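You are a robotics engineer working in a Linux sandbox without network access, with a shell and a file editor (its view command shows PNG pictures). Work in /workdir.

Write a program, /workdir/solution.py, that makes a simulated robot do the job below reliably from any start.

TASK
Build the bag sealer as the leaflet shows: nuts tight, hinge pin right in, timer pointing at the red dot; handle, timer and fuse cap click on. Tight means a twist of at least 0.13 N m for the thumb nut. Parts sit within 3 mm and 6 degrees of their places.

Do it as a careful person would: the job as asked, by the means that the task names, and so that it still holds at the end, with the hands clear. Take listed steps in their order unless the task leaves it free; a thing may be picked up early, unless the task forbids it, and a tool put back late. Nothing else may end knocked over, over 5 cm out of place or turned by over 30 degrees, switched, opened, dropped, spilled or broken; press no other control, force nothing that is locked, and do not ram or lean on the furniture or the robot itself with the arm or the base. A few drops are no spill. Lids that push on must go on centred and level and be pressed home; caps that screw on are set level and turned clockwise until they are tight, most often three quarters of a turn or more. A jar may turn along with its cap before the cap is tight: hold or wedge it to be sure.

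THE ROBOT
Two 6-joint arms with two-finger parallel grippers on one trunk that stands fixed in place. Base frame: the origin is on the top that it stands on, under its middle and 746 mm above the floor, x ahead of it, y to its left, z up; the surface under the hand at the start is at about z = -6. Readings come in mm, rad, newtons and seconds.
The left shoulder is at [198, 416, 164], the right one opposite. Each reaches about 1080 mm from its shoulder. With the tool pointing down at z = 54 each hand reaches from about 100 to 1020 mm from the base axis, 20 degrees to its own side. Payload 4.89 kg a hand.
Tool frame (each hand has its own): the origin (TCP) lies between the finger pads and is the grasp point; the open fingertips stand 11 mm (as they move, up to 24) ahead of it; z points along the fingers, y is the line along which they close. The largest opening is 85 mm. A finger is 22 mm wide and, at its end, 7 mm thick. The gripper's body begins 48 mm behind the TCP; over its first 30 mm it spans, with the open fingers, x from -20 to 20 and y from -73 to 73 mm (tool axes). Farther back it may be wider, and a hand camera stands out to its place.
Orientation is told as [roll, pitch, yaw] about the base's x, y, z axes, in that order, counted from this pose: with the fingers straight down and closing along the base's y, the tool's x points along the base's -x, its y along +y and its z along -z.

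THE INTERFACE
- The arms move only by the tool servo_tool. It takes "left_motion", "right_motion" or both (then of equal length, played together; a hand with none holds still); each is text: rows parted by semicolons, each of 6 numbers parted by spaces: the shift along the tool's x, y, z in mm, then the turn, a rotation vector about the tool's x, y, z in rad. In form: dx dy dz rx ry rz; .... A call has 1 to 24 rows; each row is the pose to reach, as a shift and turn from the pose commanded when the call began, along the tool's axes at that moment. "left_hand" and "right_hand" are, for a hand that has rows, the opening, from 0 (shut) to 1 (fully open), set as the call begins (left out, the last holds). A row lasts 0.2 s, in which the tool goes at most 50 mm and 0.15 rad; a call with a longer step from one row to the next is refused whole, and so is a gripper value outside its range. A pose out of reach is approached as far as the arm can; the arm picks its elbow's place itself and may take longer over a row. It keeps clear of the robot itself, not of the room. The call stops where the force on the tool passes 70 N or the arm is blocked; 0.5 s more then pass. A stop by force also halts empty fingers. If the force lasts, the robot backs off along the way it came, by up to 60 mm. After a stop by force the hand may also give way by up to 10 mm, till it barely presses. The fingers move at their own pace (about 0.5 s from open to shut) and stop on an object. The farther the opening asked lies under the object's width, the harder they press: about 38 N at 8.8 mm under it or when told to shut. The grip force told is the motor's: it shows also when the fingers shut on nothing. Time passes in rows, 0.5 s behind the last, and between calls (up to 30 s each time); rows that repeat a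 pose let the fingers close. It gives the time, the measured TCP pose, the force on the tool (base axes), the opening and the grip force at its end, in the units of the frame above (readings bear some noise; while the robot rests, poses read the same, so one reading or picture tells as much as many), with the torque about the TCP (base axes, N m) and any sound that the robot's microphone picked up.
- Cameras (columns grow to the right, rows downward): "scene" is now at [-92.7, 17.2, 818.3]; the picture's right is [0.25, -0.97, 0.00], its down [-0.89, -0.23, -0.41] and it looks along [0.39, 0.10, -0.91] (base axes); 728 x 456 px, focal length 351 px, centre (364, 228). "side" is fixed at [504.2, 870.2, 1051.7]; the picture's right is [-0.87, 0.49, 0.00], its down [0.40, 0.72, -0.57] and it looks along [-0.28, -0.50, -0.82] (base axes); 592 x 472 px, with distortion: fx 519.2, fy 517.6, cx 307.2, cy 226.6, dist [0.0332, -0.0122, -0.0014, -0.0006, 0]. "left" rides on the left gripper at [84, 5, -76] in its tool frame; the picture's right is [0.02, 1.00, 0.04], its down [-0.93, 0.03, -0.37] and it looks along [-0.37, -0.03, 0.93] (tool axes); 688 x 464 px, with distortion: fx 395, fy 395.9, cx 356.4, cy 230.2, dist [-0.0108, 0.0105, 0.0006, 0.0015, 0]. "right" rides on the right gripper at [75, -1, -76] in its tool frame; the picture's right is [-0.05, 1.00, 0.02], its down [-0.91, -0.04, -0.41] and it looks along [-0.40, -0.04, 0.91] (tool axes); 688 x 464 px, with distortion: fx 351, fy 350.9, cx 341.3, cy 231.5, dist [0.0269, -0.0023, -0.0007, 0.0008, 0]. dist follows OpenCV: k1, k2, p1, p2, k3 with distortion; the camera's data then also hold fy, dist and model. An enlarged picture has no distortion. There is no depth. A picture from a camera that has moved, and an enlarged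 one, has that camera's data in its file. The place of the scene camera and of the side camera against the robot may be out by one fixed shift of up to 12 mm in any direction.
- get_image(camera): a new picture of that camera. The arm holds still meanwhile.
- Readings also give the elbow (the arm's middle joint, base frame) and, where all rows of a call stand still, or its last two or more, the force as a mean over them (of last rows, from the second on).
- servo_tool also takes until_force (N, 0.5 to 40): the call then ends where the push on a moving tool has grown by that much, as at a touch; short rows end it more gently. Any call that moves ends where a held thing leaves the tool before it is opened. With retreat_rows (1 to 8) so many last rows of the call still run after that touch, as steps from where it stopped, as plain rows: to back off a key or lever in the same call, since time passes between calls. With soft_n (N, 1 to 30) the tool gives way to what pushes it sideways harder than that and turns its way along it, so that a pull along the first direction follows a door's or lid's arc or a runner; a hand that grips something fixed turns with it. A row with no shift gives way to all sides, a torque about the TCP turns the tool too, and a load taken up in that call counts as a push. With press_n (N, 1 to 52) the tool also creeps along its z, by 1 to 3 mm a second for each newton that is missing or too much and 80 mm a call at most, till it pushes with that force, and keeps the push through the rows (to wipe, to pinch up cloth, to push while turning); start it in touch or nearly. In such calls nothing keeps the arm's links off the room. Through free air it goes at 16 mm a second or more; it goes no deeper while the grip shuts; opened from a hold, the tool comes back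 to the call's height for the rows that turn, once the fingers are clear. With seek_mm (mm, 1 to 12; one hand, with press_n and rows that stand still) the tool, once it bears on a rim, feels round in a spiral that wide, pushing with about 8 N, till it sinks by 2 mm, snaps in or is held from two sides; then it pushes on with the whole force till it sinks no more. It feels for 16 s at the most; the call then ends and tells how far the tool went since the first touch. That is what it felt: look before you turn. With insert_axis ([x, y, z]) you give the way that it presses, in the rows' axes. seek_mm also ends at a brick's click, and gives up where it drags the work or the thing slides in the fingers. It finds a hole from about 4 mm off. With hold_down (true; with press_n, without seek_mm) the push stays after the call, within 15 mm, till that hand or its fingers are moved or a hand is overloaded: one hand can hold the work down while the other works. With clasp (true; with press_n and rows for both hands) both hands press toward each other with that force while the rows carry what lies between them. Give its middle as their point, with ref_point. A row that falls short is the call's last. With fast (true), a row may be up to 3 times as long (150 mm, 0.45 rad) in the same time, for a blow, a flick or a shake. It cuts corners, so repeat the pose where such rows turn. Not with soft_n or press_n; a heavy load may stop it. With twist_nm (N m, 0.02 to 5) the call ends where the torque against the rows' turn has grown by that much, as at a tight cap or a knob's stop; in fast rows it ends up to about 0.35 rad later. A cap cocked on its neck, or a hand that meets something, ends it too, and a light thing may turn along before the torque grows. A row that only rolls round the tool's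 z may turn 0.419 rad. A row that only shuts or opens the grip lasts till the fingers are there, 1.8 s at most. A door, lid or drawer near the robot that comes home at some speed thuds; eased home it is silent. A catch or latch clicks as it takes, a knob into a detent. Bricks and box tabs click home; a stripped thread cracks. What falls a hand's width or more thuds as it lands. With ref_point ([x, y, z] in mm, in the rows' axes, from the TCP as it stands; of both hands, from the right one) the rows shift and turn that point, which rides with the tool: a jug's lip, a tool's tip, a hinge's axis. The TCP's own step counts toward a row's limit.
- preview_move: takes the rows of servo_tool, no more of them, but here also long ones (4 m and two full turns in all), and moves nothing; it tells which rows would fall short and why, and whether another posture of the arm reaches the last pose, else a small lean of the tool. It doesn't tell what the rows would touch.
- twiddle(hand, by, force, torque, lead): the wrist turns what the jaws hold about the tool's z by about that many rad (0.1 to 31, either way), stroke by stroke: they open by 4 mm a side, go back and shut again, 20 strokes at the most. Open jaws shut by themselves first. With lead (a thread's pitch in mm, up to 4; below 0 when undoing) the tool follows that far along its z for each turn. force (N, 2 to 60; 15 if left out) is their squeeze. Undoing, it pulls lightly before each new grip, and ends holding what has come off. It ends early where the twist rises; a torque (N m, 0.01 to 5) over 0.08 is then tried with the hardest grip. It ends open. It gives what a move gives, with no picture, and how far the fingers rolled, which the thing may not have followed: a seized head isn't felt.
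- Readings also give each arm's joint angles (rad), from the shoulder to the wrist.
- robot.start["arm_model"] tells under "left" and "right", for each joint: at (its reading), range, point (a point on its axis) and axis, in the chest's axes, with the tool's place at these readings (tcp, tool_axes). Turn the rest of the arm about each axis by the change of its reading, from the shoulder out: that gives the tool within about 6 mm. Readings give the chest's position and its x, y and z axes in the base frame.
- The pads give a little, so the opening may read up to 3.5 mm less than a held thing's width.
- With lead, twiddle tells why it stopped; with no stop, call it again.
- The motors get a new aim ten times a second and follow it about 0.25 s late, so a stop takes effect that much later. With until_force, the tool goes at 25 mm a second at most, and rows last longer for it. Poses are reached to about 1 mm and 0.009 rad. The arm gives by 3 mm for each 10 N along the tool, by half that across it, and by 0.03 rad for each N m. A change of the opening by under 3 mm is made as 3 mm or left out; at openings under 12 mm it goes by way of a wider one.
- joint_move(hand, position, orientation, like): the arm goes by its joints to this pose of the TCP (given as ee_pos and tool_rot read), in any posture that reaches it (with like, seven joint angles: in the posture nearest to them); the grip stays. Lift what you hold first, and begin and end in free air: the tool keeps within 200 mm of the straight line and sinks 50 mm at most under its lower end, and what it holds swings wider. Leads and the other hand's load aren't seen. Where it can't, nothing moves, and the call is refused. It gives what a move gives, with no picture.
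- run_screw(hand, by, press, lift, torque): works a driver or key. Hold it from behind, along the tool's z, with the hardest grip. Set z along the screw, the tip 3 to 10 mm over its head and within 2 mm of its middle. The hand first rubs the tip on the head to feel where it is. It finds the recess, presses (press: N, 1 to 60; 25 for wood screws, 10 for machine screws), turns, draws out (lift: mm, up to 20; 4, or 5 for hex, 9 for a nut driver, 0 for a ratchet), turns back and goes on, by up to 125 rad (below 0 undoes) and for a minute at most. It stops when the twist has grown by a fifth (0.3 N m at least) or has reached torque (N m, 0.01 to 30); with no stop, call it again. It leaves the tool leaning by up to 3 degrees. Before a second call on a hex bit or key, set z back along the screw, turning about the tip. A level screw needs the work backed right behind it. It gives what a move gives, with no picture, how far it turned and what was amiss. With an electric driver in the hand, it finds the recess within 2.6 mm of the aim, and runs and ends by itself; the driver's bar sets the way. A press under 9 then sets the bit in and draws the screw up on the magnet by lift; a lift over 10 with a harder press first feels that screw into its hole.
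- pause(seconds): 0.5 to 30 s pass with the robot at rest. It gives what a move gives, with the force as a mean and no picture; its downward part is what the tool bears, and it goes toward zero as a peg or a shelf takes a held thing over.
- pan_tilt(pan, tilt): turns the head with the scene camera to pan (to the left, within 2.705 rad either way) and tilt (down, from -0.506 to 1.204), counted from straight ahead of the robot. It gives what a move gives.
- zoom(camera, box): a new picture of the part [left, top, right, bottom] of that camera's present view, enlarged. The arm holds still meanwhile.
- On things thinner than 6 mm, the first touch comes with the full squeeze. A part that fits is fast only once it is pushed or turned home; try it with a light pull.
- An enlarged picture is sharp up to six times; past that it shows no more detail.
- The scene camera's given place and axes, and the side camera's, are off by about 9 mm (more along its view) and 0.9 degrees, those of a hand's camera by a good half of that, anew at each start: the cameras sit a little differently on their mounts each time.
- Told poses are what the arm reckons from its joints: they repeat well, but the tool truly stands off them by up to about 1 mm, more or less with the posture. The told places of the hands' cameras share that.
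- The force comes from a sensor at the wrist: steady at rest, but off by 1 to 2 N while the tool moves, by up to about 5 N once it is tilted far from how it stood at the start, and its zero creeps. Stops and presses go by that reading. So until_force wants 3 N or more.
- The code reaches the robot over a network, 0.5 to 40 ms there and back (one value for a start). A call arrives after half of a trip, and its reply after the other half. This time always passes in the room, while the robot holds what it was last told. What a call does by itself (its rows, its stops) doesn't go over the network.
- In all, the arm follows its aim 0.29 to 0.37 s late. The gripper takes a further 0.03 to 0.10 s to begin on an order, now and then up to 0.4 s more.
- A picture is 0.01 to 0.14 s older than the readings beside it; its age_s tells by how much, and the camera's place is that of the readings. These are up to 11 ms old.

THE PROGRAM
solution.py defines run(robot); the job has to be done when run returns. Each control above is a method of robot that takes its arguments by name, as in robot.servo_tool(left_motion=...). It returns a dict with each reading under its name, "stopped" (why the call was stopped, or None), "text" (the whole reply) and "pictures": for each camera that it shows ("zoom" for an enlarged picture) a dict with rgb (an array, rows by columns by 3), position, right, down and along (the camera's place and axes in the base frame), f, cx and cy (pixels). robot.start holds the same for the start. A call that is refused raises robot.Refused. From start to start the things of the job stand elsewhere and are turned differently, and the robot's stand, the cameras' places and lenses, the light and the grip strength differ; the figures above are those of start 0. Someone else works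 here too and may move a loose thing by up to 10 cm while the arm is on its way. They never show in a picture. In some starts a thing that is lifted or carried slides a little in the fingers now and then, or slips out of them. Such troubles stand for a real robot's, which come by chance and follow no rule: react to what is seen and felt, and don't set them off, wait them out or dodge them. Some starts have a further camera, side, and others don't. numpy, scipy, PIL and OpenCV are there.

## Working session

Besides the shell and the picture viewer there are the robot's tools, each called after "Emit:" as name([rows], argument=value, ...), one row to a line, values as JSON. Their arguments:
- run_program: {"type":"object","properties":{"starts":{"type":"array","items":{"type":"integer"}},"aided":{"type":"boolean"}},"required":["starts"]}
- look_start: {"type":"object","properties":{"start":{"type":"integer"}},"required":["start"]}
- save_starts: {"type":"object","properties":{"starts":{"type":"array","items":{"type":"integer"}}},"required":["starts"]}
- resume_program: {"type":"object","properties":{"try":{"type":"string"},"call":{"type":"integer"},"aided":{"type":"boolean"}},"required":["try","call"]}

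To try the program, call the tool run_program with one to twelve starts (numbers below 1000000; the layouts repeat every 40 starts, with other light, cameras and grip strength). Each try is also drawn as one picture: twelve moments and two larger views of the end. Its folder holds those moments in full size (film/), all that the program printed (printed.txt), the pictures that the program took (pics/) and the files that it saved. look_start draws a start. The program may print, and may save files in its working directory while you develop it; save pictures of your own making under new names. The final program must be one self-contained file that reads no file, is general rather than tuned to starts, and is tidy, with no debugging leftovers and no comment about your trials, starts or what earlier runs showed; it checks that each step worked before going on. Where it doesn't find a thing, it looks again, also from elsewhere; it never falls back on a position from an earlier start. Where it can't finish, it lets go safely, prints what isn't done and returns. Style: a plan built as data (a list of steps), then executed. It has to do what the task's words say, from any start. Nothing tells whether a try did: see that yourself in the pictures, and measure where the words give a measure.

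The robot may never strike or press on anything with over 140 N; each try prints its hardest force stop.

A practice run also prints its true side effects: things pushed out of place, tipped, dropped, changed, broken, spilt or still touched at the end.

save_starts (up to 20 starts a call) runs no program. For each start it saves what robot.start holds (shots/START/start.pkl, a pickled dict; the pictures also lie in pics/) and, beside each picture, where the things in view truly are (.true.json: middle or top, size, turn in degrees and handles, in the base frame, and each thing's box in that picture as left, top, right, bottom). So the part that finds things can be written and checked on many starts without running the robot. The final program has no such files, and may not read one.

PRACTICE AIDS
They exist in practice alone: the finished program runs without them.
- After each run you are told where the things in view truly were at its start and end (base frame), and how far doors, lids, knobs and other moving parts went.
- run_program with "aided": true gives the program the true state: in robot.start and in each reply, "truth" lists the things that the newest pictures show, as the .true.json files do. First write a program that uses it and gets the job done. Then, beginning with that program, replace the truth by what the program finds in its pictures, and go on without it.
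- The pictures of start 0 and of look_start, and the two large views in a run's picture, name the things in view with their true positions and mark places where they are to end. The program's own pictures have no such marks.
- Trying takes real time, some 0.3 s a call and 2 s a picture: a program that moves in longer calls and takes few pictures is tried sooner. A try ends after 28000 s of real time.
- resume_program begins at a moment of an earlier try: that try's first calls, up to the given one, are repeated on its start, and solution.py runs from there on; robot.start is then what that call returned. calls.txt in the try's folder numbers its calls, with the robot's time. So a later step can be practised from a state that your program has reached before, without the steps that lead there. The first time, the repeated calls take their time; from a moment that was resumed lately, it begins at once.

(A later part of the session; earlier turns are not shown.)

```bash
cd /workdir; md5sum solution.py; cat src/e_arms.py src/j_grasp.py
```

```text
b8e97c956bd4721a638aebd614991ca0  solution.py
# ---------------------------------------------------------------- the arms and the room

ARM_FOOT = np.array([60.0, -420.0, 164.0])      # the right arm's; the left arm is its mirror image
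FOOT_PLATE = 110.0                              # how far the plate under it reaches, so no wall can be nearer
MIRROR = np.diag([1.0, -1.0, 1.0, 1.0])
UPPER_ARM, FOREARM, SIDESTEP, WRIST, HAND = 425.0, 392.0, 134.0, 100.0, 242.0
JOINT_LOW = np.array([-2.9, -1.2, 0.3, -1.0, 0.35, -2.98])
JOINT_HIGH = np.array([2.9, 1.8, 2.75, 4.5, 2.8, 2.98])
FEET = np.array([(ARM_FOOT[0], side * ARM_FOOT[1], z, 72) for side in (-1, 1) for z in (75, 130, 180)])
MAST = np.array([(0, 0, 30, 58), (0, 0, 95, 45), (60, 0, 105, 32)]
                + [(20 - 0.25 * z, 0, z, 26) for z in range(130, 700, 35)], float)


def mirrored(hand, pose):
    return pose if hand == "right" else MIRROR @ pose @ MIRROR


def joints_for(hand, pose):
    """The six joint angles, elbow up, that give this tool pose; None where it is out of reach."""
    pose = mirrored(hand, pose)
    ahead = pose[:3, 2]
    wrist = place_of(pose) - HAND * ahead - ARM_FOOT
    if norm(wrist[:2]) < SIDESTEP + 30:
        return None
    swing = np.arctan2(wrist[1], wrist[0]) - np.arcsin(SIDESTEP / norm(wrist[:2]))
    out, side = heading(swing), heading(swing + PI / 2)
    link = unit(np.cross(ahead, side))
    far, high = (wrist - WRIST * link) @ out, (wrist - WRIST * link)[2]
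    bend = (far ** 2 + high ** 2 - UPPER_ARM ** 2 - FOREARM ** 2) / (2 * UPPER_ARM * FOREARM)
    elbow = np.arccos(np.clip(bend, -1, 1))
    lift = np.arctan2(far, high) - np.arctan2(FOREARM * np.sin(elbow), UPPER_ARM + FOREARM * bend)
    joints = np.array([swing, lift, elbow, lift + elbow + np.arctan2(link[2], link @ out), np.arccos(ahead @ side),
                       np.arctan2(-np.cross(ahead, link) @ pose[:3, 0], -link @ pose[:3, 0])])
    return joints if ((joints > JOINT_LOW) & (joints < JOINT_HIGH)).all() else None


def arm_chain(joints):
    """The right arm at these joint angles: its links as (from, to, radius), and its tool pose."""
    swing, lift, bend, nod, tilt, roll = joints
    out, side = heading(swing), heading(swing + PI / 2)
    elbow = ARM_FOOT + UPPER_ARM * (np.sin(lift) * out + np.cos(lift) * EZ)
    knuckle = elbow + FOREARM * (np.sin(lift + bend) * out + np.cos(lift + bend) * EZ)
    link = np.cos(nod - lift - bend) * out + np.sin(nod - lift - bend) * EZ
    wrist = knuckle + SIDESTEP * side + WRIST * link
    ahead = np.cos(tilt) * side + np.sin(tilt) * np.cross(side, link)
    links = [(ARM_FOOT - 140 * EZ, ARM_FOOT + 15 * EZ, 72), (ARM_FOOT, ARM_FOOT + 155 * side, 66),
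             (ARM_FOOT + 138 * side, elbow + 138 * side, 50), (elbow + 155 * side, elbow, 68),
             (elbow + 7 * side, knuckle + 7 * side, 44), (knuckle - 12 * side, knuckle + SIDESTEP * side, 48),
             (wrist - 118 * link, wrist, 48), (wrist - 18 * ahead, wrist + 150 * ahead, 46)]
    return links, frame(wrist + HAND * ahead, -np.cos(roll) * link - np.sin(roll) * np.cross(ahead, link), ahead)


def pose_for(hand, joints):
    return mirrored(hand, arm_chain(joints)[1])


NO_BALLS = np.zeros((0, 4))
LINK_BALLS = (4, 4, 9, 4, 9, 4, 3, 5)
TRUNK_BALLS = sum(LINK_BALLS[:3])
HAND_BALLS = sum(LINK_BALLS[:6])


def arm_balls(hand, joints, extras):
    """Balls (x, y, z, radius) that cover the arm, and the extras that are given in the tool's frame."""
    links, tool = arm_chain(joints)
    balls = np.vstack([np.linspace([*a, r], [*b, r], n) for (a, b, r), n in zip(links, LINK_BALLS)])
    if hand == "left":
        balls[:, 1] *= -1
    return np.vstack([balls, np.c_[apply(mirrored(hand, tool), extras[:, :3]), extras[:, 3]]])


def ball_gap(these, those):
    return (norm(these[:, None, :3] - those[:, :3]) - these[:, None, 3] - those[:, 3]).min()


def solid_gap(balls, planes, pose):
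    local = apply(inverse(pose), balls[:, :3])
    return ((local @ planes[:, :3].T + planes[:, 3]).max(1) - balls[:, 3]).min()


TABLE_DEPTH, TABLE_WIDTH = 800.0, 1400.0
LEAFLET_STAND = Shape().solid([(x, y, z) for y in (-215, 215) for x, z in ((-8, 0), (148, 274), (195, 274), (195, 0))])


def plan_grid(xs, ys, step, z):
    x, y = np.meshgrid(np.arange(*xs, step), np.arange(*ys, step), indexing="ij")
    return np.stack([x, y, np.full(x.shape, float(z))], -1)


def warmth(colours):
    return np.log((colours[..., 0] + 8) / (colours[..., 2] + 8))


def find_table(view):
    """The table's pose, with its origin in the middle of the edge at the back wall."""
    step = 8.0
    grid = plan_grid((-480, 1120), (-1200, 1200), step, -5)
    seen = view.sees(grid).astype(np.float32)
    warm = warmth(sample(view.tones(1), view.project(grid))).astype(np.float32)
    middle = (np.abs(grid[..., 0] - 300) < 300) & (np.abs(grid[..., 1]) < 500)
    around = (np.abs(grid[..., 0] - 330) > 560) | (np.abs(grid[..., 1]) > 900)
    divide = np.mean([np.median(warm[(seen > 0) & where]) for where in (middle, around)])
    best = (-np.inf, None)
    for yaw in np.radians(np.arange(-26, 26.5, 1.0)):
        pose = level((320, 0, -5), yaw)
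        local = plan_grid((-640, 640), (-1040, 1040), step, 0)
        cells = (apply(pose, local) - grid[0, 0])[..., 1::-1] / step
        tone, valid = sample(warm, cells), sample(seen, cells)
        size = int(TABLE_DEPTH / step), int(TABLE_WIDTH / step)
        wood = np.clip(tone - divide, -0.15, 0.15) * valid
        score = 0.25 * np.prod(size) * ndimage.uniform_filter(wood, size, mode="constant")
        for axis in (0, 1):
            rise = np.clip(np.roll(tone, -2, axis) - np.roll(tone, 2, axis), -0.5, 0.5)
            rise *= np.roll(valid, -2, axis) * np.roll(valid, 2, axis)
            rise = ndimage.uniform_filter1d(rise, size[1 - axis], 1 - axis, mode="constant") * size[1 - axis]
            score = score + np.roll(rise, size[axis] // 2, axis) - np.roll(rise, -(size[axis] // 2), axis)
        score[(np.abs(local[..., 0]) > 200) | (np.abs(local[..., 1]) > 300)] = 0
        cell = np.unravel_index(score.argmax(), score.shape)
        if score[cell] > best[0]:
            best = score[cell], pose @ shift(*local[cell]) @ shift(TABLE_DEPTH / 2)
    return best[1]


def find_leaflet(view, table):
    """The leaflet's pose, with its origin in the middle of its lower edge: a pale sheet on the wood."""
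    rim = [((x, y, 5 + 1.52 * x), (0, np.sign(y), 0)) for y in (-210, 210) for x in range(0, 60, 4)]
    rim += [((0, y, 5), (-0.6, 0, -0.8)) for y in range(-200, 201, 10)]
    points, outward = np.array(rim, float).transpose(1, 0, 2)
    poses = [table @ level((x, y, 0), yaw) for x in range(-270, -130, 5) for y in range(-200, 201, 8)
             for yaw in np.radians(np.arange(-7.5, 8, 1.5))]
    pairs = np.array([[apply(pose, points + side * outward) for side in (-5, 7)] for pose in poses])
    pale = np.log(sample(view.tones(0.7), view.project(pairs))[..., 2] + 8)
    return poses[int(np.clip(pale[:, 0] - pale[:, 1], -0.3, 0.8).sum(1).argmax())]
# ---------------------------------------------------------------- choosing a grasp

MOST_LEAN, LEVEL_LEAN = 1.15, 1.7       # of the tool: at work, and in free air


def load_of(kind, hold):
    balls = kind.shape.balls()
    return np.c_[apply(hold, balls[:, :3]), balls[:, 3]]


def posture_cost(rig, hand, poses, load=None, most_lean=MOST_LEAN):
    """How awkward it is for the arm to go through these poses; the first is the one that it works in."""
    ease = rig.ease(hand, poses, load) if lean(poses[0]) < most_lean else -1
    if ease < 4:
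        return np.inf
    joints = joints_for(hand, poses[0])
    strain = 8 * max(0.9 - joints[2], joints[2] - 2.4, 0) + 60 * max(joints[0] - 0.95, 0) + 0.4 * joints[5] ** 2
    return 5 * lean(poses[0]) + 0.2 * max(35 - ease, 0) + 0.5 * max(12 - ease, 0) + strain


def crowding_cost(clear):
    return np.inf if clear < -1.5 else max(4 - clear, 0) + 12 * max(1 - clear, 0)


def seating(bench, step, hand, hold, width, limit=np.inf, twins=None):
    """The best way to bring the part to its seat in this hold: (cost, twin, how far short of it to let go)."""
    kind, seat = bench.kinds[step.name], bench.seat(step)
    things = [(bench.shape, bench.body)] + [(p.kind.shape, bench.pose(p)) for p in bench.parts if p.carrier == "body"]
    fingers = np.vstack([hand_points(round(width)), hand_points(opened(width, 6))])
    best, most = (limit, None, None), step.safe * bench.scale + 2.5 * (bench.held(hand) is not None)
    unseen = kind.round and not bench.rig.frames(hand, np.eye(4), apply(hold, [kind.shape.middle])).all()
    for twin in twins or kind.twins:
        goal, short = seat @ twin @ inverse(hold), 0.0
        while lean(goal) < step.lean and short < most and 5 * lean(goal) + 0.4 * short < best[0]:
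            clear = clearance(apply(shift(*short * seat[:3, 2]) @ goal, fingers), things, 2)
            if clear >= 1:
                hover = raised(shift(*(step.entry + step.margin) * seat[:3, 2]) @ goal, 45)
                cost = posture_cost(bench.rig, hand, [goal, hover], load_of(kind, hold)) + 0.4 * short + 2 - clear
                best = min(best, (cost + 20 * unseen, twin, short), key=lambda way: way[0])
                break
            short += 1.3 - clear
    return best


EXCHANGES = [level((x, y, z), yaw) for z in (170, 250) for x in (330, 250, 410) for y in (0, 120, -120)
             for yaw in np.arange(12) * PI / 6]


def handing(bench, step, hand, hold, width, limit=np.inf, places=EXCHANGES):
    """The best way to pass a long part to the other hand for seating: (cost, the part's pose then, that hand's choice)."""
    rig, kind, taker, own = bench.rig, bench.kinds[step.name], OTHER[hand], inverse(hold)
    best, load = (limit, None, None), load_of(kind, hold)
    for grasp in kind.grasps:
        apart, other, alike = grasp.pose[0, 3] - own[0, 3], inverse(grasp.pose), grasp.pose[:3, 2] @ own[:3, 2]
        square = max(abs(grasp.pose[0, 2]), abs(own[0, 2]), alike) < 0.2
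        if kind.round or not square or grasp.pose[0, 0] * apart < 50 or own[0, 0] * apart > 0:
            continue
        onward = grasp.cost + seating(bench, step, taker, other, grasp.width, best[0])[0]
        tilts = [swung(shift(*-kind.shape.middle), np.zeros(3), grasp.pose[:3, 2] + own[:3, 2] + side * EY, -EZ)
                 for side in ((0.3, -0.3) if alike < -0.9 else (0,))]
        for pose in (place @ tilt for tilt in tilts for place in places):
            giving, taking = pose @ own, pose @ grasp.pose
            if onward + 8.5 < best[0] and mirrored(hand, giving)[1, 2] > 0:
                cost = onward + posture_cost(rig, hand, [giving, giving @ shift(z=-70)], load, LEVEL_LEAN)
                if cost + 4 < best[0]:
                    cost += posture_cost(rig, taker, [taking, taking @ shift(z=-70)], None, LEVEL_LEAN)
                    links = [rig.sweep(side, [tool])[:sum(LINK_BALLS)] for side, tool in ((hand, giving), (taker, taking))]
                    if cost < best[0] and ball_gap(*links) > 30:
                        best = cost, pose, Choice(cost, taker, other, grasp.width, opened(grasp.width, 12))
    return best


def bare_places(bench, kind):
    """Level poses on the table that are well away from the body, the boards and the robot's feet, the handiest first."""
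    rig = bench.rig
    leaflet = np.c_[apply(rig.leaflet, [(90, y, 0) for y in (-140, 0, 140)]), np.full(3, 110)]
    feet = [(*ARM_FOOT * (1, side, 0), FOOT_PLATE) for side in (-1, 1)]
    taken = np.vstack([*bench.boards, rig.clutter, leaflet, MAST[0], feet])
    points = apply(rig.table, plan_grid((-660, -130), (-560, 561), 40, 0)).reshape(-1, 3)
    places = []
    for yaw in np.arange(12) * PI / 6:
        covered = points[:, None] + np.linspace(-1, 1, 5)[:, None] * kind.shape.corners[:, 0].max() * heading(yaw)
        room = (norm(covered[:, :, None, :2] - taken[:, :2]) - taken[:, 3]).min((1, 2))
        costs = np.maximum(90 - room, 0) + 0.12 * norm(points - place_of(bench.body)) + 8 * rig.dice.random(len(points))
        places += [(costs[index], level(points[index], yaw)) for index in np.argsort(costs)[:15] if room[index] > 12]
    return [place for _, place in sorted(places, key=lambda place: place[0])]


def layings(kind, hold):
    """The ways to lay a held part down, best upright if it stands well: (cost, its pose on a level place)."""
    side, (width, _, height) = unit(-hold[2, :3] * (kind.round, 1, 0) + 1e-6 * EY), np.ptp(kind.shape.corners, axis=0)
    upright, ways = 80 * (height > 3 * width), []
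    for cost, up in ((upright, EZ), (25, side), (upright if kind.twins[-1][2, 2] < 0 else 70, -EZ)):
        pose = inverse(frame(kind.shape.middle, np.roll(up, 1) if kind.round else EX, up))
        pose = raised(pose, -apply(pose, kind.shape.corners)[:, 2].min())
        tool = pose @ inverse(hold)
        if lean(tool) < MOST_LEAN and apply(tool, CAMERA_FRONT)[:, 2].min() > -6:
            ways.append((cost + 5 * lean(tool), pose))
    return sorted(ways, key=lambda way: way[0]) or [(np.inf, pose)]


def takings(bench, part):
    """The ways to close the fingers on a loose part, cheapest first: (cost, grasp, the part in the tool's frame)."""
    pose, kind = bench.pose(part), part.kind
    floor = apply(pose, kind.shape.corners)[:, 2].min()
    floor -= 0.2 if kind.round or floor < bench.height + 12.5 else 5
    spins = [turn(np.arctan2(pose[2, 1], pose[2, 0]) * EZ) @ spin for spin in SPINS] if kind.round else [np.eye(4)]
    ways = []
    for grasp, spin in itertools.product(kind.grasps, spins):
        goal = pose @ spin @ grasp.pose
        if goal[2, 2] < -np.cos(MOST_LEAN) and abs(goal[2, 1]) < 0.3 and (
                apply(goal, hand_points(round(grasp.width)))[:, 2].min() > floor + 1):
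            tried = sum((goal[:3, 1] @ other[:3, 1]) ** 2 * np.exp(-norm(offset(goal, other)[:3]) / 8) for other in part.shunned)
            ways.append((grasp.cost + 5 * lean(goal) + 12 * tried, grasp, inverse(spin @ grasp.pose)))
    return sorted(ways, key=lambda way: way[0])


@dataclass
class Choice:
    cost: float
    hand: str = None
    hold: np.ndarray = None     # the part in the tool's frame
    width: float = 0.0
    opening: int = 0


def finger_room(goal, width, things, ledges):
    """The cost of getting the fingers round a part among these things, and the opening to come with."""
    options = []
    for opening, cost in ((opened(width, 9), 0), (opened(width, 5), 2)):
        points = apply(goal, np.vstack([hand_points(round(width)), hand_points(opening), hand_points(opening) - 18 * EZ]))
        crowding = crowding_cost(clearance(points, things)) + min(crowding_cost(clearance(points, ledges)), 30)
        options.append((cost + crowding, opening))
    return min(options)


def choose(bench, part, onward):
    """The best hand and grasp for a loose part; onward(hand, hold, width, limit) is the cost of what is to follow."""
    def posture(hand, goal):
        return posture_cost(bench.rig, hand, [goal, goal @ shift(z=-55), raised(goal, 90)]) - 5 * lean(goal)

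    best, things, sequels, postures = Choice(500.0), bench.things(but=part), {}, {}
    for (cost, grasp, hold), hand in itertools.product(takings(bench, part), HANDS):
        goal, limit = bench.pose(part) @ inverse(hold), best.cost - cost - 0.5
        if limit < 1.5:
            break
        alike = hand, *np.rint(20 * goal[:3, :3]).ravel(), *np.rint(place_of(goal) / 12)
        if alike not in postures:
            postures[alike] = posture(hand, goal)
        if postures[alike] + sequels.get((hand, grasp), 0) > limit:
            continue
        later = sequels.get((hand, grasp)) or onward(hand, hold, grasp.width, limit)[0]
        sequels[hand, grasp] = later if part.kind.spins else 0
        if postures[alike] + later < limit:
            crowding, opening = finger_room(goal, grasp.width, things, bench.ledges)
            if postures[alike] + later + crowding < limit:
                choice = Choice(cost + posture(hand, goal) + later + crowding, hand, hold, grasp.width, opening)
                best = min(best, choice, key=lambda choice: choice.cost)
    return best


# ---------------------------------------------------------------- taking a part

def pick(bench, part, choice):
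    """Look at the part closely from two sides, take it from the table or from the other hand, and lift it."""
    rig, hand, kind, pose, giver = bench.rig, choice.hand, part.kind, bench.pose(part), part.carrier
    goal, middle = pose @ inverse(choice.hold), apply(pose, part.kind.shape.middle)
    near, avoid = goal @ shift(z=-55), rig.balls(giver) if giver in HANDS else FAR_AWAY
    asides = [turned_about(goal @ shift(-15, 0, -back), middle, angle * goal[:3, axis])
              for axis, angle in ((0, 0.5), (0, -0.5), (0, 0.28), (0, -0.28), (1, 0.4), (1, -0.4), (0, 0)) for back in (100, 60)]
    aside = next((aside for aside in asides if rig.ease(hand, [aside, near]) > 10 and rig.route(hand, aside, avoid)[0] >= 0
                  and clearance(apply(aside, hand_points(60)), bench.things(), 8) >= 8), near)
    try:
        rig.travel(hand, aside, 60, then=[near, goal], alone=giver in HANDS)
    except Trouble:
        part.shunned.append(goal)
        raise
    views = close_ups(bench, hand, kind, pose, 10)
    rig.move(hand, near, settle=1)
    latest, blinds = close_ups(bench, hand, kind, pose, 8), bench.things(but=part)
    if giver in HANDS:
        fit = fit_held(kind, [pose], rig.pose(giver), views + latest, blinds)
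    else:
        fit = fit_part(kind, pose, views + latest, blinds, sag=part.sag)
    log("pick fit", backing(kind, fit, latest, blinds), fit.score, fit.weakest, fit.count, offset(pose, fit.pose) * (1, 1, 1, 57, 57, 57), "z", fit.pose[2, 3] - bench.height, "sag", fit.sag)  # DEV
    if fit.score < 0.45 or backing(kind, fit, latest, blinds) < 0.38:
        if giver not in HANDS:
            bench.forget(part)
        raise Trouble("it is no longer where it was seen")
    part.sag = fit.sag
    bench.put(part, oriented(kind, fit.pose, views + latest, blinds))
    if norm(offset(pose, bench.pose(part)) * (1, 1, 1, 25, 25, 25)) > 5:
        raise Trouble("it lies otherwise than it seemed")
    goal = bench.pose(part) @ inverse(choice.hold)
    over = tip_depth(choice.width) - apply(choice.hold, kind.shape.corners)[:, 2].min() + 3
    part.shunned.append(goal)
    rig.move(hand, goal @ shift(z=-over), choice.opening)
    rig.land(hand, goal @ shift(z=-over), apply(goal, (0, 0, 20)), (0.4, 0.4, 0.35, 0.004, 0.004, 0.004))
    if rig.push(hand, over * goal[:3, 2], 4.5, 4.0) > 1.3:
        rig.move(hand, near)
        raise Trouble("the fingers met something beside it")
    if over < 8:
        rig.push(hand, 2 * goal[:3, 2], 3.5, 1.0)       # so flat a part is taken with the fingertips on its support
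    gap = rig.grip(hand, choice.width - kind.squeeze)
    if not -4.5 < gap - choice.width < 2.0:
        rig.release(hand)
        if gap < 1 and giver not in HANDS and len(part.shunned) > 1:
            bench.forget(part)
        raise Trouble(f"the fingers closed to {gap:.1f} mm, not to {choice.width:.1f}")
    bench.put(part, bench.pose(part), hand)
    part.tries = 0
    if giver in HANDS:
        rig.release(giver, 70)
    if not rig.lift(hand):
        let_go(bench, part)
        if middle[2] > bench.height + DECK:
            bench.forget(part)
        raise Trouble("it does not come up")


def let_go(bench, part, carrier="table"):
    hand = part.carrier
    bench.put(part, bench.pose(part), carrier)
    bench.rig.release(hand)


def set_down(bench, part, step=None):
    """Lay the held part on a bare place of the table, if possible so that it can be taken from there for the step."""
    rig, hand, kind = bench.rig, part.carrier, part.kind

    def handy(pose):
        tool = pose @ inverse(part.local)
        return posture_cost(rig, hand, [tool, raised(tool, 90), tool @ shift(z=-40)], rig.loads[hand]) < most

    for (_, lying), most in itertools.product(layings(kind, part.local), (15, 40)):
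        poses = list(itertools.islice(filter(handy, (place @ lying for place in bare_places(bench, kind))), 40))
        if poses:
            break
    else:
        raise Trouble(f"there is no place to set the {kind.name} down")
    pose = next((pose for pose in poses[::2] if step is None
                 or choose(bench, Part(kind, pose), partial(seating, bench, step)).cost < 70), poses[0])
    log("handing down", place_of(pose), pose[:3, 2])  # DEV
    rig.travel(hand, raised(pose, 30) @ inverse(part.local), then=[pose @ inverse(part.local)])
    rig.push(hand, -36 * EZ, 4, 2.0)
    rig.move(hand, raised(rig.pose(hand), 1.2))
    let_go(bench, part)


def lying_over(bench, part):
    """Another loose part that lies across this one, if there is any."""
    outline = apply(bench.pose(part), part.kind.shape.skeleton)
    above = np.vstack([outline + height * EZ for height in (6, 14, 22, 30)])
    return next((other for other in bench.parts if other is not part and other.carrier == "table"
                 and clearance(above, [(other.kind.shape, bench.pose(other))]) < -1), None)


def fetch(bench, part, step):
    """Pick the part up: so that it can be seated, else passed on, else laid down in a better way."""
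    upper = lying_over(bench, part)
    purposes = [] if upper else [partial(seating, bench, step), partial(handing, bench, step)]
    part = upper or part
    for onward in purposes + [lambda hand, hold, *_: layings(part.kind, hold)[0]]:
        choice = choose(bench, part, onward)
        log("choice", part.kind.name, choice.cost, choice.hand, choice.opening, None if choice.hold is None else (apply(inverse(choice.hold), (0, 0, tip_depth(choice.width))), choice.hold[2, :3]))  # DEV
        if choice.hand:
            pick(bench, part, choice)
            return set_down(bench, part) if upper else None
    raise Trouble(f"neither hand can get at the {part.kind.name}")
```

```bash
cd /workdir; cat src/f_rig.py
```

```text
# ---------------------------------------------------------------- moving and looking

FULL_GAP = 85.0
ROW_SHIFT, ROW_TURN, ROWS_PER_CALL = 44.0, 0.14, 24
LEAST_STEP = np.array([1, 1, 1, 0.009, 0.009, 0.009])       # the arm makes no smaller step along any base axis
PARKING = [np.array([swing, lift, bend, lift + bend, PI / 2, 0.0])
           for swing in (-2.3, -1.8, -1.4, -1.0, -0.7, -0.45, -0.2, 0.05, 0.3, 0.6)
           for lift, bend in ((0.0, 1.75), (-0.3, 1.95), (-0.25, 1.6), (0.25, 1.5))]
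HEIGHTS = (0, 130, 180, 240, 330)
FAR_AWAY = np.array([[0.0, 0.0, -1000.0, 1.0]])


def opened(width, extra):
    return int(round(max(width + extra, 13)))


def between(start, goal, share):
    step = inverse(start) @ goal
    return start @ shift(*share * place_of(step)) @ turn(share * turn_of(step))


def straight(start, goal, stride=ROW_SHIFT, swing=ROW_TURN):
    step = inverse(start) @ goal
    count = int(max(norm(place_of(step)) / stride, norm(turn_of(step)) / swing)) + 1
    return [between(start, goal, (i + 1) / count) for i in range(count)]


class Rig:
    """The robot: its readings, its cameras, and moves that keep clear of the room."""

    def __init__(self, robot):
        self.robot, self.now = robot, robot.start
        pictures = robot.start["pictures"]
        self.lenses = {name: Lens(pictures[name]) for name in ("scene", *HANDS)}
        self.mounts = {hand: inverse(self.pose(hand)) @ told_pose(pictures[hand]) for hand in HANDS}
        self.aims = {hand: self.pose(hand) for hand in HANDS}
        self.clicks = 0
        self.loads = {hand: NO_BALLS for hand in HANDS}
        self.clutter, self.dice = FAR_AWAY, np.random.default_rng(0)
        self.scene = View(pictures["scene"], self.lenses["scene"], balls=self.own_balls())
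        self.table = find_table(self.scene)
        self.leaflet = find_leaflet(self.scene, self.table)
        self.berths = self.find_berths()

    # readings

    def call(self, control, **arguments):
        try:
            reply = getattr(self.robot, control)(**arguments)
        except self.robot.Refused as refusal:
            raise Trouble(f"{control} was refused: {refusal}") from refusal
        if "left_ee_pos" in reply:
            self.now = reply
            heard = " ".join(line for line in reply["text"].split("\n") if line.startswith("heard"))
            self.clicks += heard.count("snap") + heard.count("click") - heard.count("pop")
        return reply

    def pose(self, hand):
        roll, pitch, yaw = self.now[hand + "_tool_rot"]
        return self.lenses[hand].base @ tool_pose(self.now[hand + "_ee_pos"], yaw, pitch, roll)

    def joints(self, hand):
        return np.delete(self.now[hand + "_joint angles"], 2)

    def gap(self, hand):
        return self.now[hand + "_finger_gap"]

    def holds(self, hand):
        return self.gap(hand) > 1.5 and self.now[hand + "_grip_force"] > 2

    def force(self, hand):
        return np.array(self.now[hand + "_contact_force"])

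    # pictures

    def mount(self, hand):
        return self.mounts[hand] @ self.lenses[hand].error

    def aimed(self, hand, point, distance, yaw, pitch=0.0):
        """The tool pose from which the hand's camera looks straight at the point."""
        pose = tool_pose((0, 0, 0), yaw, pitch)
        return shift(*point - apply(pose @ self.mount(hand), (0, 0, distance))) @ pose

    def pixels(self, hand, pose, points):
        lens = self.lenses[hand]
        local = apply(inverse(pose @ self.mount(hand)), points)
        return lens.centre + lens.focal * local[:, :2] / np.maximum(local[:, 2:], 1.0)

    def frames(self, hand, pose, points):
        """Which points would be in the picture from this tool pose."""
        pixels = self.pixels(hand, pose, points)
        return ((pixels > 8) & (pixels < self.lenses[hand].size - 8)).all(1)

    def look(self, hand, points=None, border=6.0):
        """A picture by the hand's camera, enlarged to the given points and a border round them."""
        lens = self.lenses[hand]
        blinds = [(finger_shape(self.gap(side), 0.8), self.pose(side)) for side in HANDS]
        balls = np.vstack([self.bulk(OTHER[hand]), self.balls(hand)[:TRUNK_BALLS]])
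        if points is None:
            view = View(self.call("get_image", camera=hand)["pictures"][hand], lens, blinds, balls)
            flanks = [(11, side * (self.gap(hand) / 2 + 3), z) for side in (-1, 1) for z in range(-16, 6, 3)]
            lens.greys.append(np.median(warmth(sample(view.rgb, view.project(apply(self.pose(hand), flanks))) + 0.0)))
            return view
        points = (np.reshape(points, (-1, 1, 3)) + border * np.vstack([np.eye(3), -np.eye(3)])).reshape(-1, 3)
        pixels = np.clip(self.pixels(hand, self.pose(hand), points), 0, lens.size)
        half = lens.size * np.clip((np.ptp(pixels, axis=0) / lens.size).max(), 1 / 6, 1) / 2
        middle = np.clip((pixels.min(0) + pixels.max(0)) / 2, half, lens.size - half)
        box = [int(round(v)) for v in (*(middle - half), *(middle + half))]
        return View(self.call("zoom", camera=hand, box=box)["pictures"]["zoom"], lens, blinds, balls)

    # clearance

    def balls(self, hand, joints=None, load=None):
        eye = place_of(self.mounts[hand])
        extras = [(0, side * y, z, r) for y, z, r in ((18, 6, 18), (30, -22, 24), (46, -60, 28)) for side in (-1, 1)]
        extras += [(*eye + (7, 0, -16), 28), (55, 0, -118, 22)]
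        extras = np.vstack([extras, self.loads[hand] if load is None else load])
        return arm_balls(hand, self.joints(hand) if joints is None else joints, extras)

    def bulk(self, hand, joints=None):
        """The balls of the mast and of this arm without its fingers: what blocks the other hand's sight."""
        balls = self.balls(hand, joints, NO_BALLS)
        return np.vstack([MAST, np.delete(balls, sum(LINK_BALLS) + np.arange(4), 0)])

    def sweep(self, hand, poses):
        joints = [joints_for(hand, pose) for pose in poses]
        return np.vstack([NO_BALLS] + [self.balls(hand, q) for q in joints if q is not None])

    def own_balls(self):
        return np.vstack([MAST] + [self.balls(hand) for hand in HANDS]) + (0, 0, 0, 12)

    def floor_gap(self, balls):
        return (balls[:, 2] - balls[:, 3]).min() - self.table[2, 3]

    def room_gap(self, balls):
        """How clear one arm is of the walls and their shelf, the leaflet, the mast and itself, and its links of the table."""
        moving, back = balls[sum(LINK_BALLS[:2]) + 2:], inverse(self.table)
        x, y, z = apply(back, moving[:, :3]).T
        side_wall = min(-TABLE_WIDTH / 2, apply(back, ARM_FOOT)[1] - FOOT_PLATE - 5)
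        shelf = np.maximum(-255 - x, 0.93 * (625 - 0.38 * x - z))
        walls = np.min([-x - 15, y - side_wall - 15, shelf], 0) - moving[:, 3]
        links = balls[TRUNK_BALLS:sum(LINK_BALLS)]
        return min(walls.min(), self.floor_gap(links[:-2]) - 15, ball_gap(links, self.clutter),
                   solid_gap(moving, LEAFLET_STAND.solids[0], self.leaflet),
                   ball_gap(moving, MAST), ball_gap(balls[HAND_BALLS:], balls[:TRUNK_BALLS]) - 28, ball_gap(links, FEET) - 29)

    def find_berths(self):
        """For each arm, the joint angles and balls of the postures in which it may wait."""
        postures = {hand: [(joints, self.balls(hand, joints, NO_BALLS)) for joints in PARKING] for hand in HANDS}
        return {hand: [posture for posture in postures[hand] if self.room_gap(posture[1]) > 25] for hand in HANDS}

    def ease(self, hand, poses, load=None):
        """The least clearance of the arm in these poses, if the other arm is put where it suits."""
        joints = [joints_for(hand, pose) for pose in poses]
        if any(q is None for q in joints) or np.ptp([q[5] for q in joints]) > 4:
            return -100.0
        balls = [self.balls(hand, q, load) for q in joints]
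        least, apart = min(40.0, *map(self.room_gap, balls)), -100.0
        for _, other in self.berths[OTHER[hand]]:
            apart = max(apart, ball_gap(np.vstack(balls), other) - 15)
            if apart >= least:
                break
        return min(least, apart)

    def ways(self, hand, goal, detours):
        """Ways to the goal: up, across by the joints and down; then so many with a chance bend in them."""
        start = self.pose(hand)
        folds = [(height, fold * np.array([0, -1, 1, 0, 0, 0]), 0.5) for height in HEIGHTS for fold in (0, 0.3, -0.3)]
        for _ in range(detours):
            swing, lift, bend, roll = self.dice.uniform(-1, 1, 4) * (0.7, 0.7, 0.7, 1.5)
            folds.append((self.dice.choice(HEIGHTS), np.array([swing, lift, bend, lift + bend, 0, roll]), self.dice.random()))
        for height, fold, share in folds:
            ends = [raised(pose, max(0.0, self.table[2, 3] + height - pose[2, 3])) for pose in (start, goal)]
            first, last = (joints_for(hand, pose) for pose in ends)
            if last is None or (first is None and height > 0):
                continue
            first = self.joints(hand) if first is None else first
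            via = first + share * (last - first) + fold
            knots = [start] + [pose_for(hand, joints) for a, b in ((first, via), (via, last))
                               for joints in np.linspace(a, b, int(np.abs(b - a).max() / 0.13) + 2)[:-1]] + [ends[1], goal]
            knots[1] = ends[0]
            yield [pose for a, b in zip(knots, knots[1:]) if not np.allclose(a, b) for pose in straight(a, b)] or [goal]

    def route(self, hand, goal, avoid=FAR_AWAY, detours=0):
        """The clearest of some ways to the goal: its spare clearance, its poses and the balls that it sweeps."""
        best, here, last = (-np.inf, None, None), self.balls(hand), joints_for(hand, goal)
        if last is None:
            return best
        wanted = min(20, self.room_gap(here) - 3, self.room_gap(self.balls(hand, last)) - 3)
        apart, ends = min(25, ball_gap(here, avoid) - 3), np.array([self.pose(hand)[:2, 3], goal[:2, 3]])
        for poses in self.ways(hand, goal, detours):
            clear, swept = np.inf, [here]
            for index, pose in enumerate(poses):
                joints = joints_for(hand, pose)
                if joints is not None:
                    swept.append(self.balls(hand, joints))
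                    clear = min(clear, self.room_gap(swept[-1]) - wanted, ball_gap(swept[-1], avoid) - apart)
                    if norm(ends - pose[:2, 3]).min() > 8:
                        balls = swept[-1][TRUNK_BALLS:]
                        clear = min(clear, ball_gap(balls, self.clutter) - 12, self.floor_gap(balls) - 30)
                elif index > 1:
                    clear = -np.inf
                if clear <= best[0]:
                    break
            else:
                best = clear, poses, np.vstack(swept)
            if best[0] >= 0:
                break
        return best

    def make_way(self, hand, needed, insist=True):
        """Put this arm where it is clear of the balls that the other one needs, which may first have to give way."""
        present, other = ball_gap(self.balls(hand), needed), OTHER[hand]
        if present > 30:
            return
        options = []
        for posture, _ in self.berths[hand]:
            for joints in (np.r_[posture[:5], np.clip(self.joints(hand)[5], -2.8, 2.8)], posture):
                balls = self.balls(hand, joints)
                apart, effort = ball_gap(balls, needed), 15 * np.abs(joints - self.joints(hand)).max()
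                if self.room_gap(balls) > 20 and apart > present + 3:
                    options.append((min(apart, 110) + 3 * min(apart, 25) - effort, pose_for(hand, joints)))
                    if apart > 30:      # the wrist need not be turned back
                        break
        berths = [pose for _, pose in sorted(options, key=lambda option: -option[0])[:6]]
        for (detours, least), pose in itertools.product(((0, 0), (40, -10)), berths):
            clear, poses, _ = self.route(hand, pose, self.balls(other), detours)
            if clear >= least:
                return self.follow(hand, poses)
        if berths and insist:
            clear, _, swept = self.route(hand, berths[0], detours=40)
            if clear > -12:
                self.make_way(other, swept, False)
                self.make_way(hand, needed, False)

    # moves

    def send(self, hand, poses, gap=None, **options):
        """One call that leads the tool through these poses."""
        back = inverse(self.aims[hand])
        rows = [np.r_[place_of(back @ pose), turn_of(back @ pose)] for pose in poses]
        arguments = {hand + "_motion": "; ".join(" ".join(f"{v:.5f}" for v in row) for row in rows), **options}
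        if gap is not None:
            arguments[hand + "_hand"] = float(np.clip(gap / FULL_GAP, 0, 1))
        reply = self.call("servo_tool", **arguments)
        lag = offset(self.pose(hand), poses[-1])
        if reply["stopped"] or "now the measured" in reply["text"]:
            lag[:] = 0
        play = LEAST_STEP * (0.7 + 0.4 * max(norm(self.force(hand)) - 2, 0))
        self.aims[hand] = nudged(self.pose(hand), np.clip(lag, -play, play))
        if any(len(self.loads[side]) and not self.holds(side) for side in HANDS):
            raise Trouble("it has slipped out of the fingers")
        return reply

    def follow(self, hand, poses, gap=None, settle=0):
        """Lead the tool through free air along these poses."""
        poses = list(poses) + [poses[-1]] * settle
        while poses:
            rows = straight(self.aims[hand], poses[0], 49, 0.148) + poses[1:]
            reply = self.send(hand, rows[:ROWS_PER_CALL], gap)
            if reply["stopped"]:
                raise Trouble(f"the {hand} arm was {reply['stopped'].split(';')[0]}")
            if norm(place_of(rows[:ROWS_PER_CALL][-1]) - place_of(self.pose(hand))) > 8:
                raise Trouble(f"the {hand} arm fell short of its way")
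            poses = rows[ROWS_PER_CALL:]

    def travel(self, hand, goal, gap=None, then=(), settle=2, alone=False):
        """Go to the goal by a clear way. Unless this arm moves alone, the other first clears it and the poses to follow."""
        clear, poses, swept = self.route(hand, goal, detours=60)
        if clear < -12:
            raise Trouble(f"the {hand} arm has no clear way")
        if not alone:
            needed, berths = self.sweep(hand, [goal, *then]), [balls for _, balls in self.berths[OTHER[hand]]]
            if not any(ball_gap(np.vstack([swept, needed]), berth) > 20 for berth in berths):
                berths = sorted(berths, key=lambda berth: -ball_gap(needed, berth))[:5]
                routes = [(self.route(hand, goal, berth, 30), ball_gap(needed, berth) - 25) for berth in berths]
                clear, poses, swept = max(routes, key=lambda pair: min(pair[0][0], pair[1]))[0]
            self.make_way(OTHER[hand], np.vstack([swept, needed]))
        if clear < -12 or ball_gap(swept, self.balls(OTHER[hand])) < 20:
            clear, poses, _ = self.route(hand, goal, self.balls(OTHER[hand]), 80)
            if clear < -18:
                raise Trouble("the arms are in each other's way")
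        self.follow(hand, poses, gap, settle)

    def withdraw(self, hand):
        """Bring the arm to one of its waiting postures, high over the table."""
        postures = [joints for joints, _ in self.berths[hand] if -1.2 < joints[0] < 0.1]
        for least, joints in itertools.product((0, -14), self.dice.permutation(postures)):
            clear, poses, _ = self.route(hand, pose_for(hand, joints), self.balls(OTHER[hand]), 15)
            if clear >= least:
                return self.follow(hand, poses)

    def move(self, hand, goal, gap=None, stride=ROW_SHIFT, settle=0):
        self.follow(hand, straight(self.aims[hand], goal, stride), gap, settle)

    def land(self, hand, goal, point, slack):
        """Bring a point that rides with the tool to where the goal has it, within the slack of each axis.

        The arm comes to rest anywhere within half a step of its aim, so an axis that is off is landed anew.
        """
        self.move(hand, goal, stride=15, settle=1)
        rider = shift(*apply(inverse(goal), point))
        for _ in range(10):
            miss = offset(self.pose(hand) @ rider, goal @ rider)
            miss *= np.abs(miss) > slack
            if not miss.any():
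                return
            aim = nudged(self.aims[hand], miss - 0.7 * np.clip(miss, -LEAST_STEP / 2, LEAST_STEP / 2))
            self.follow(hand, [nudged(aim, 2.4 * LEAST_STEP * (miss != 0)), aim])

    def push(self, hand, way, force, stride=2.0):
        """Go the given way unless the push against it grows to the force; tells how much of the way is left."""
        goal, start = shift(*way) @ self.aims[hand], place_of(self.pose(hand))
        rows = straight(self.aims[hand], goal, max(stride, norm(way) / (ROWS_PER_CALL - 1)))
        self.send(hand, rows, until_force=force)
        return norm(way) - (place_of(self.pose(hand)) - start) @ unit(way)

    def lift(self, hand):
        """Lift what is held unless it resists; beside the other arm's foot, where the arm may balk, go on slantwise."""
        away = (place_of(self.pose(hand)) - self.balls(OTHER[hand])[0, :3]) * (1, 1, 0)
        ways = [EZ, EZ + unit(away)] if norm(away) < 150 else [EZ]
        return min(self.push(hand, 36 * way, 9, 9.0) for way in ways) < 8

    def bear(self, hand, way, force, done):
        """Push ever harder along the way, giving in sideways, till done() or up to the force; then ease off."""
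        zero = self.force(hand)
        for _ in range(30):
            load = self.force(hand) - zero
            if done() or -load @ way > force - 3:
                break
            if self.send(hand, [shift(*1.6 * way + 0.1 * (load - (load @ way) * way)) @ self.aims[hand]])["stopped"]:
                break
        self.send(hand, straight(self.aims[hand], self.pose(hand), 8))

    def wiggle(self, hand, way):
        """Feel round in a small circle while going this much farther."""
        aim = shift(*way) @ self.aims[hand]
        self.send(hand, [shift(*aside) @ aim for aside in circle(0, unit(way), 1.3, 7)[0]] + [aim])

    def grip(self, hand, gap):
        self.send(hand, [self.aims[hand]] * 3, gap)
        return self.gap(hand)

    def release(self, hand, back=35):
        """Open the fingers a little and draw them back."""
        self.grip(hand, opened(self.gap(hand), 7))
        self.move(hand, self.aims[hand] @ shift(z=-back), stride=12)
```

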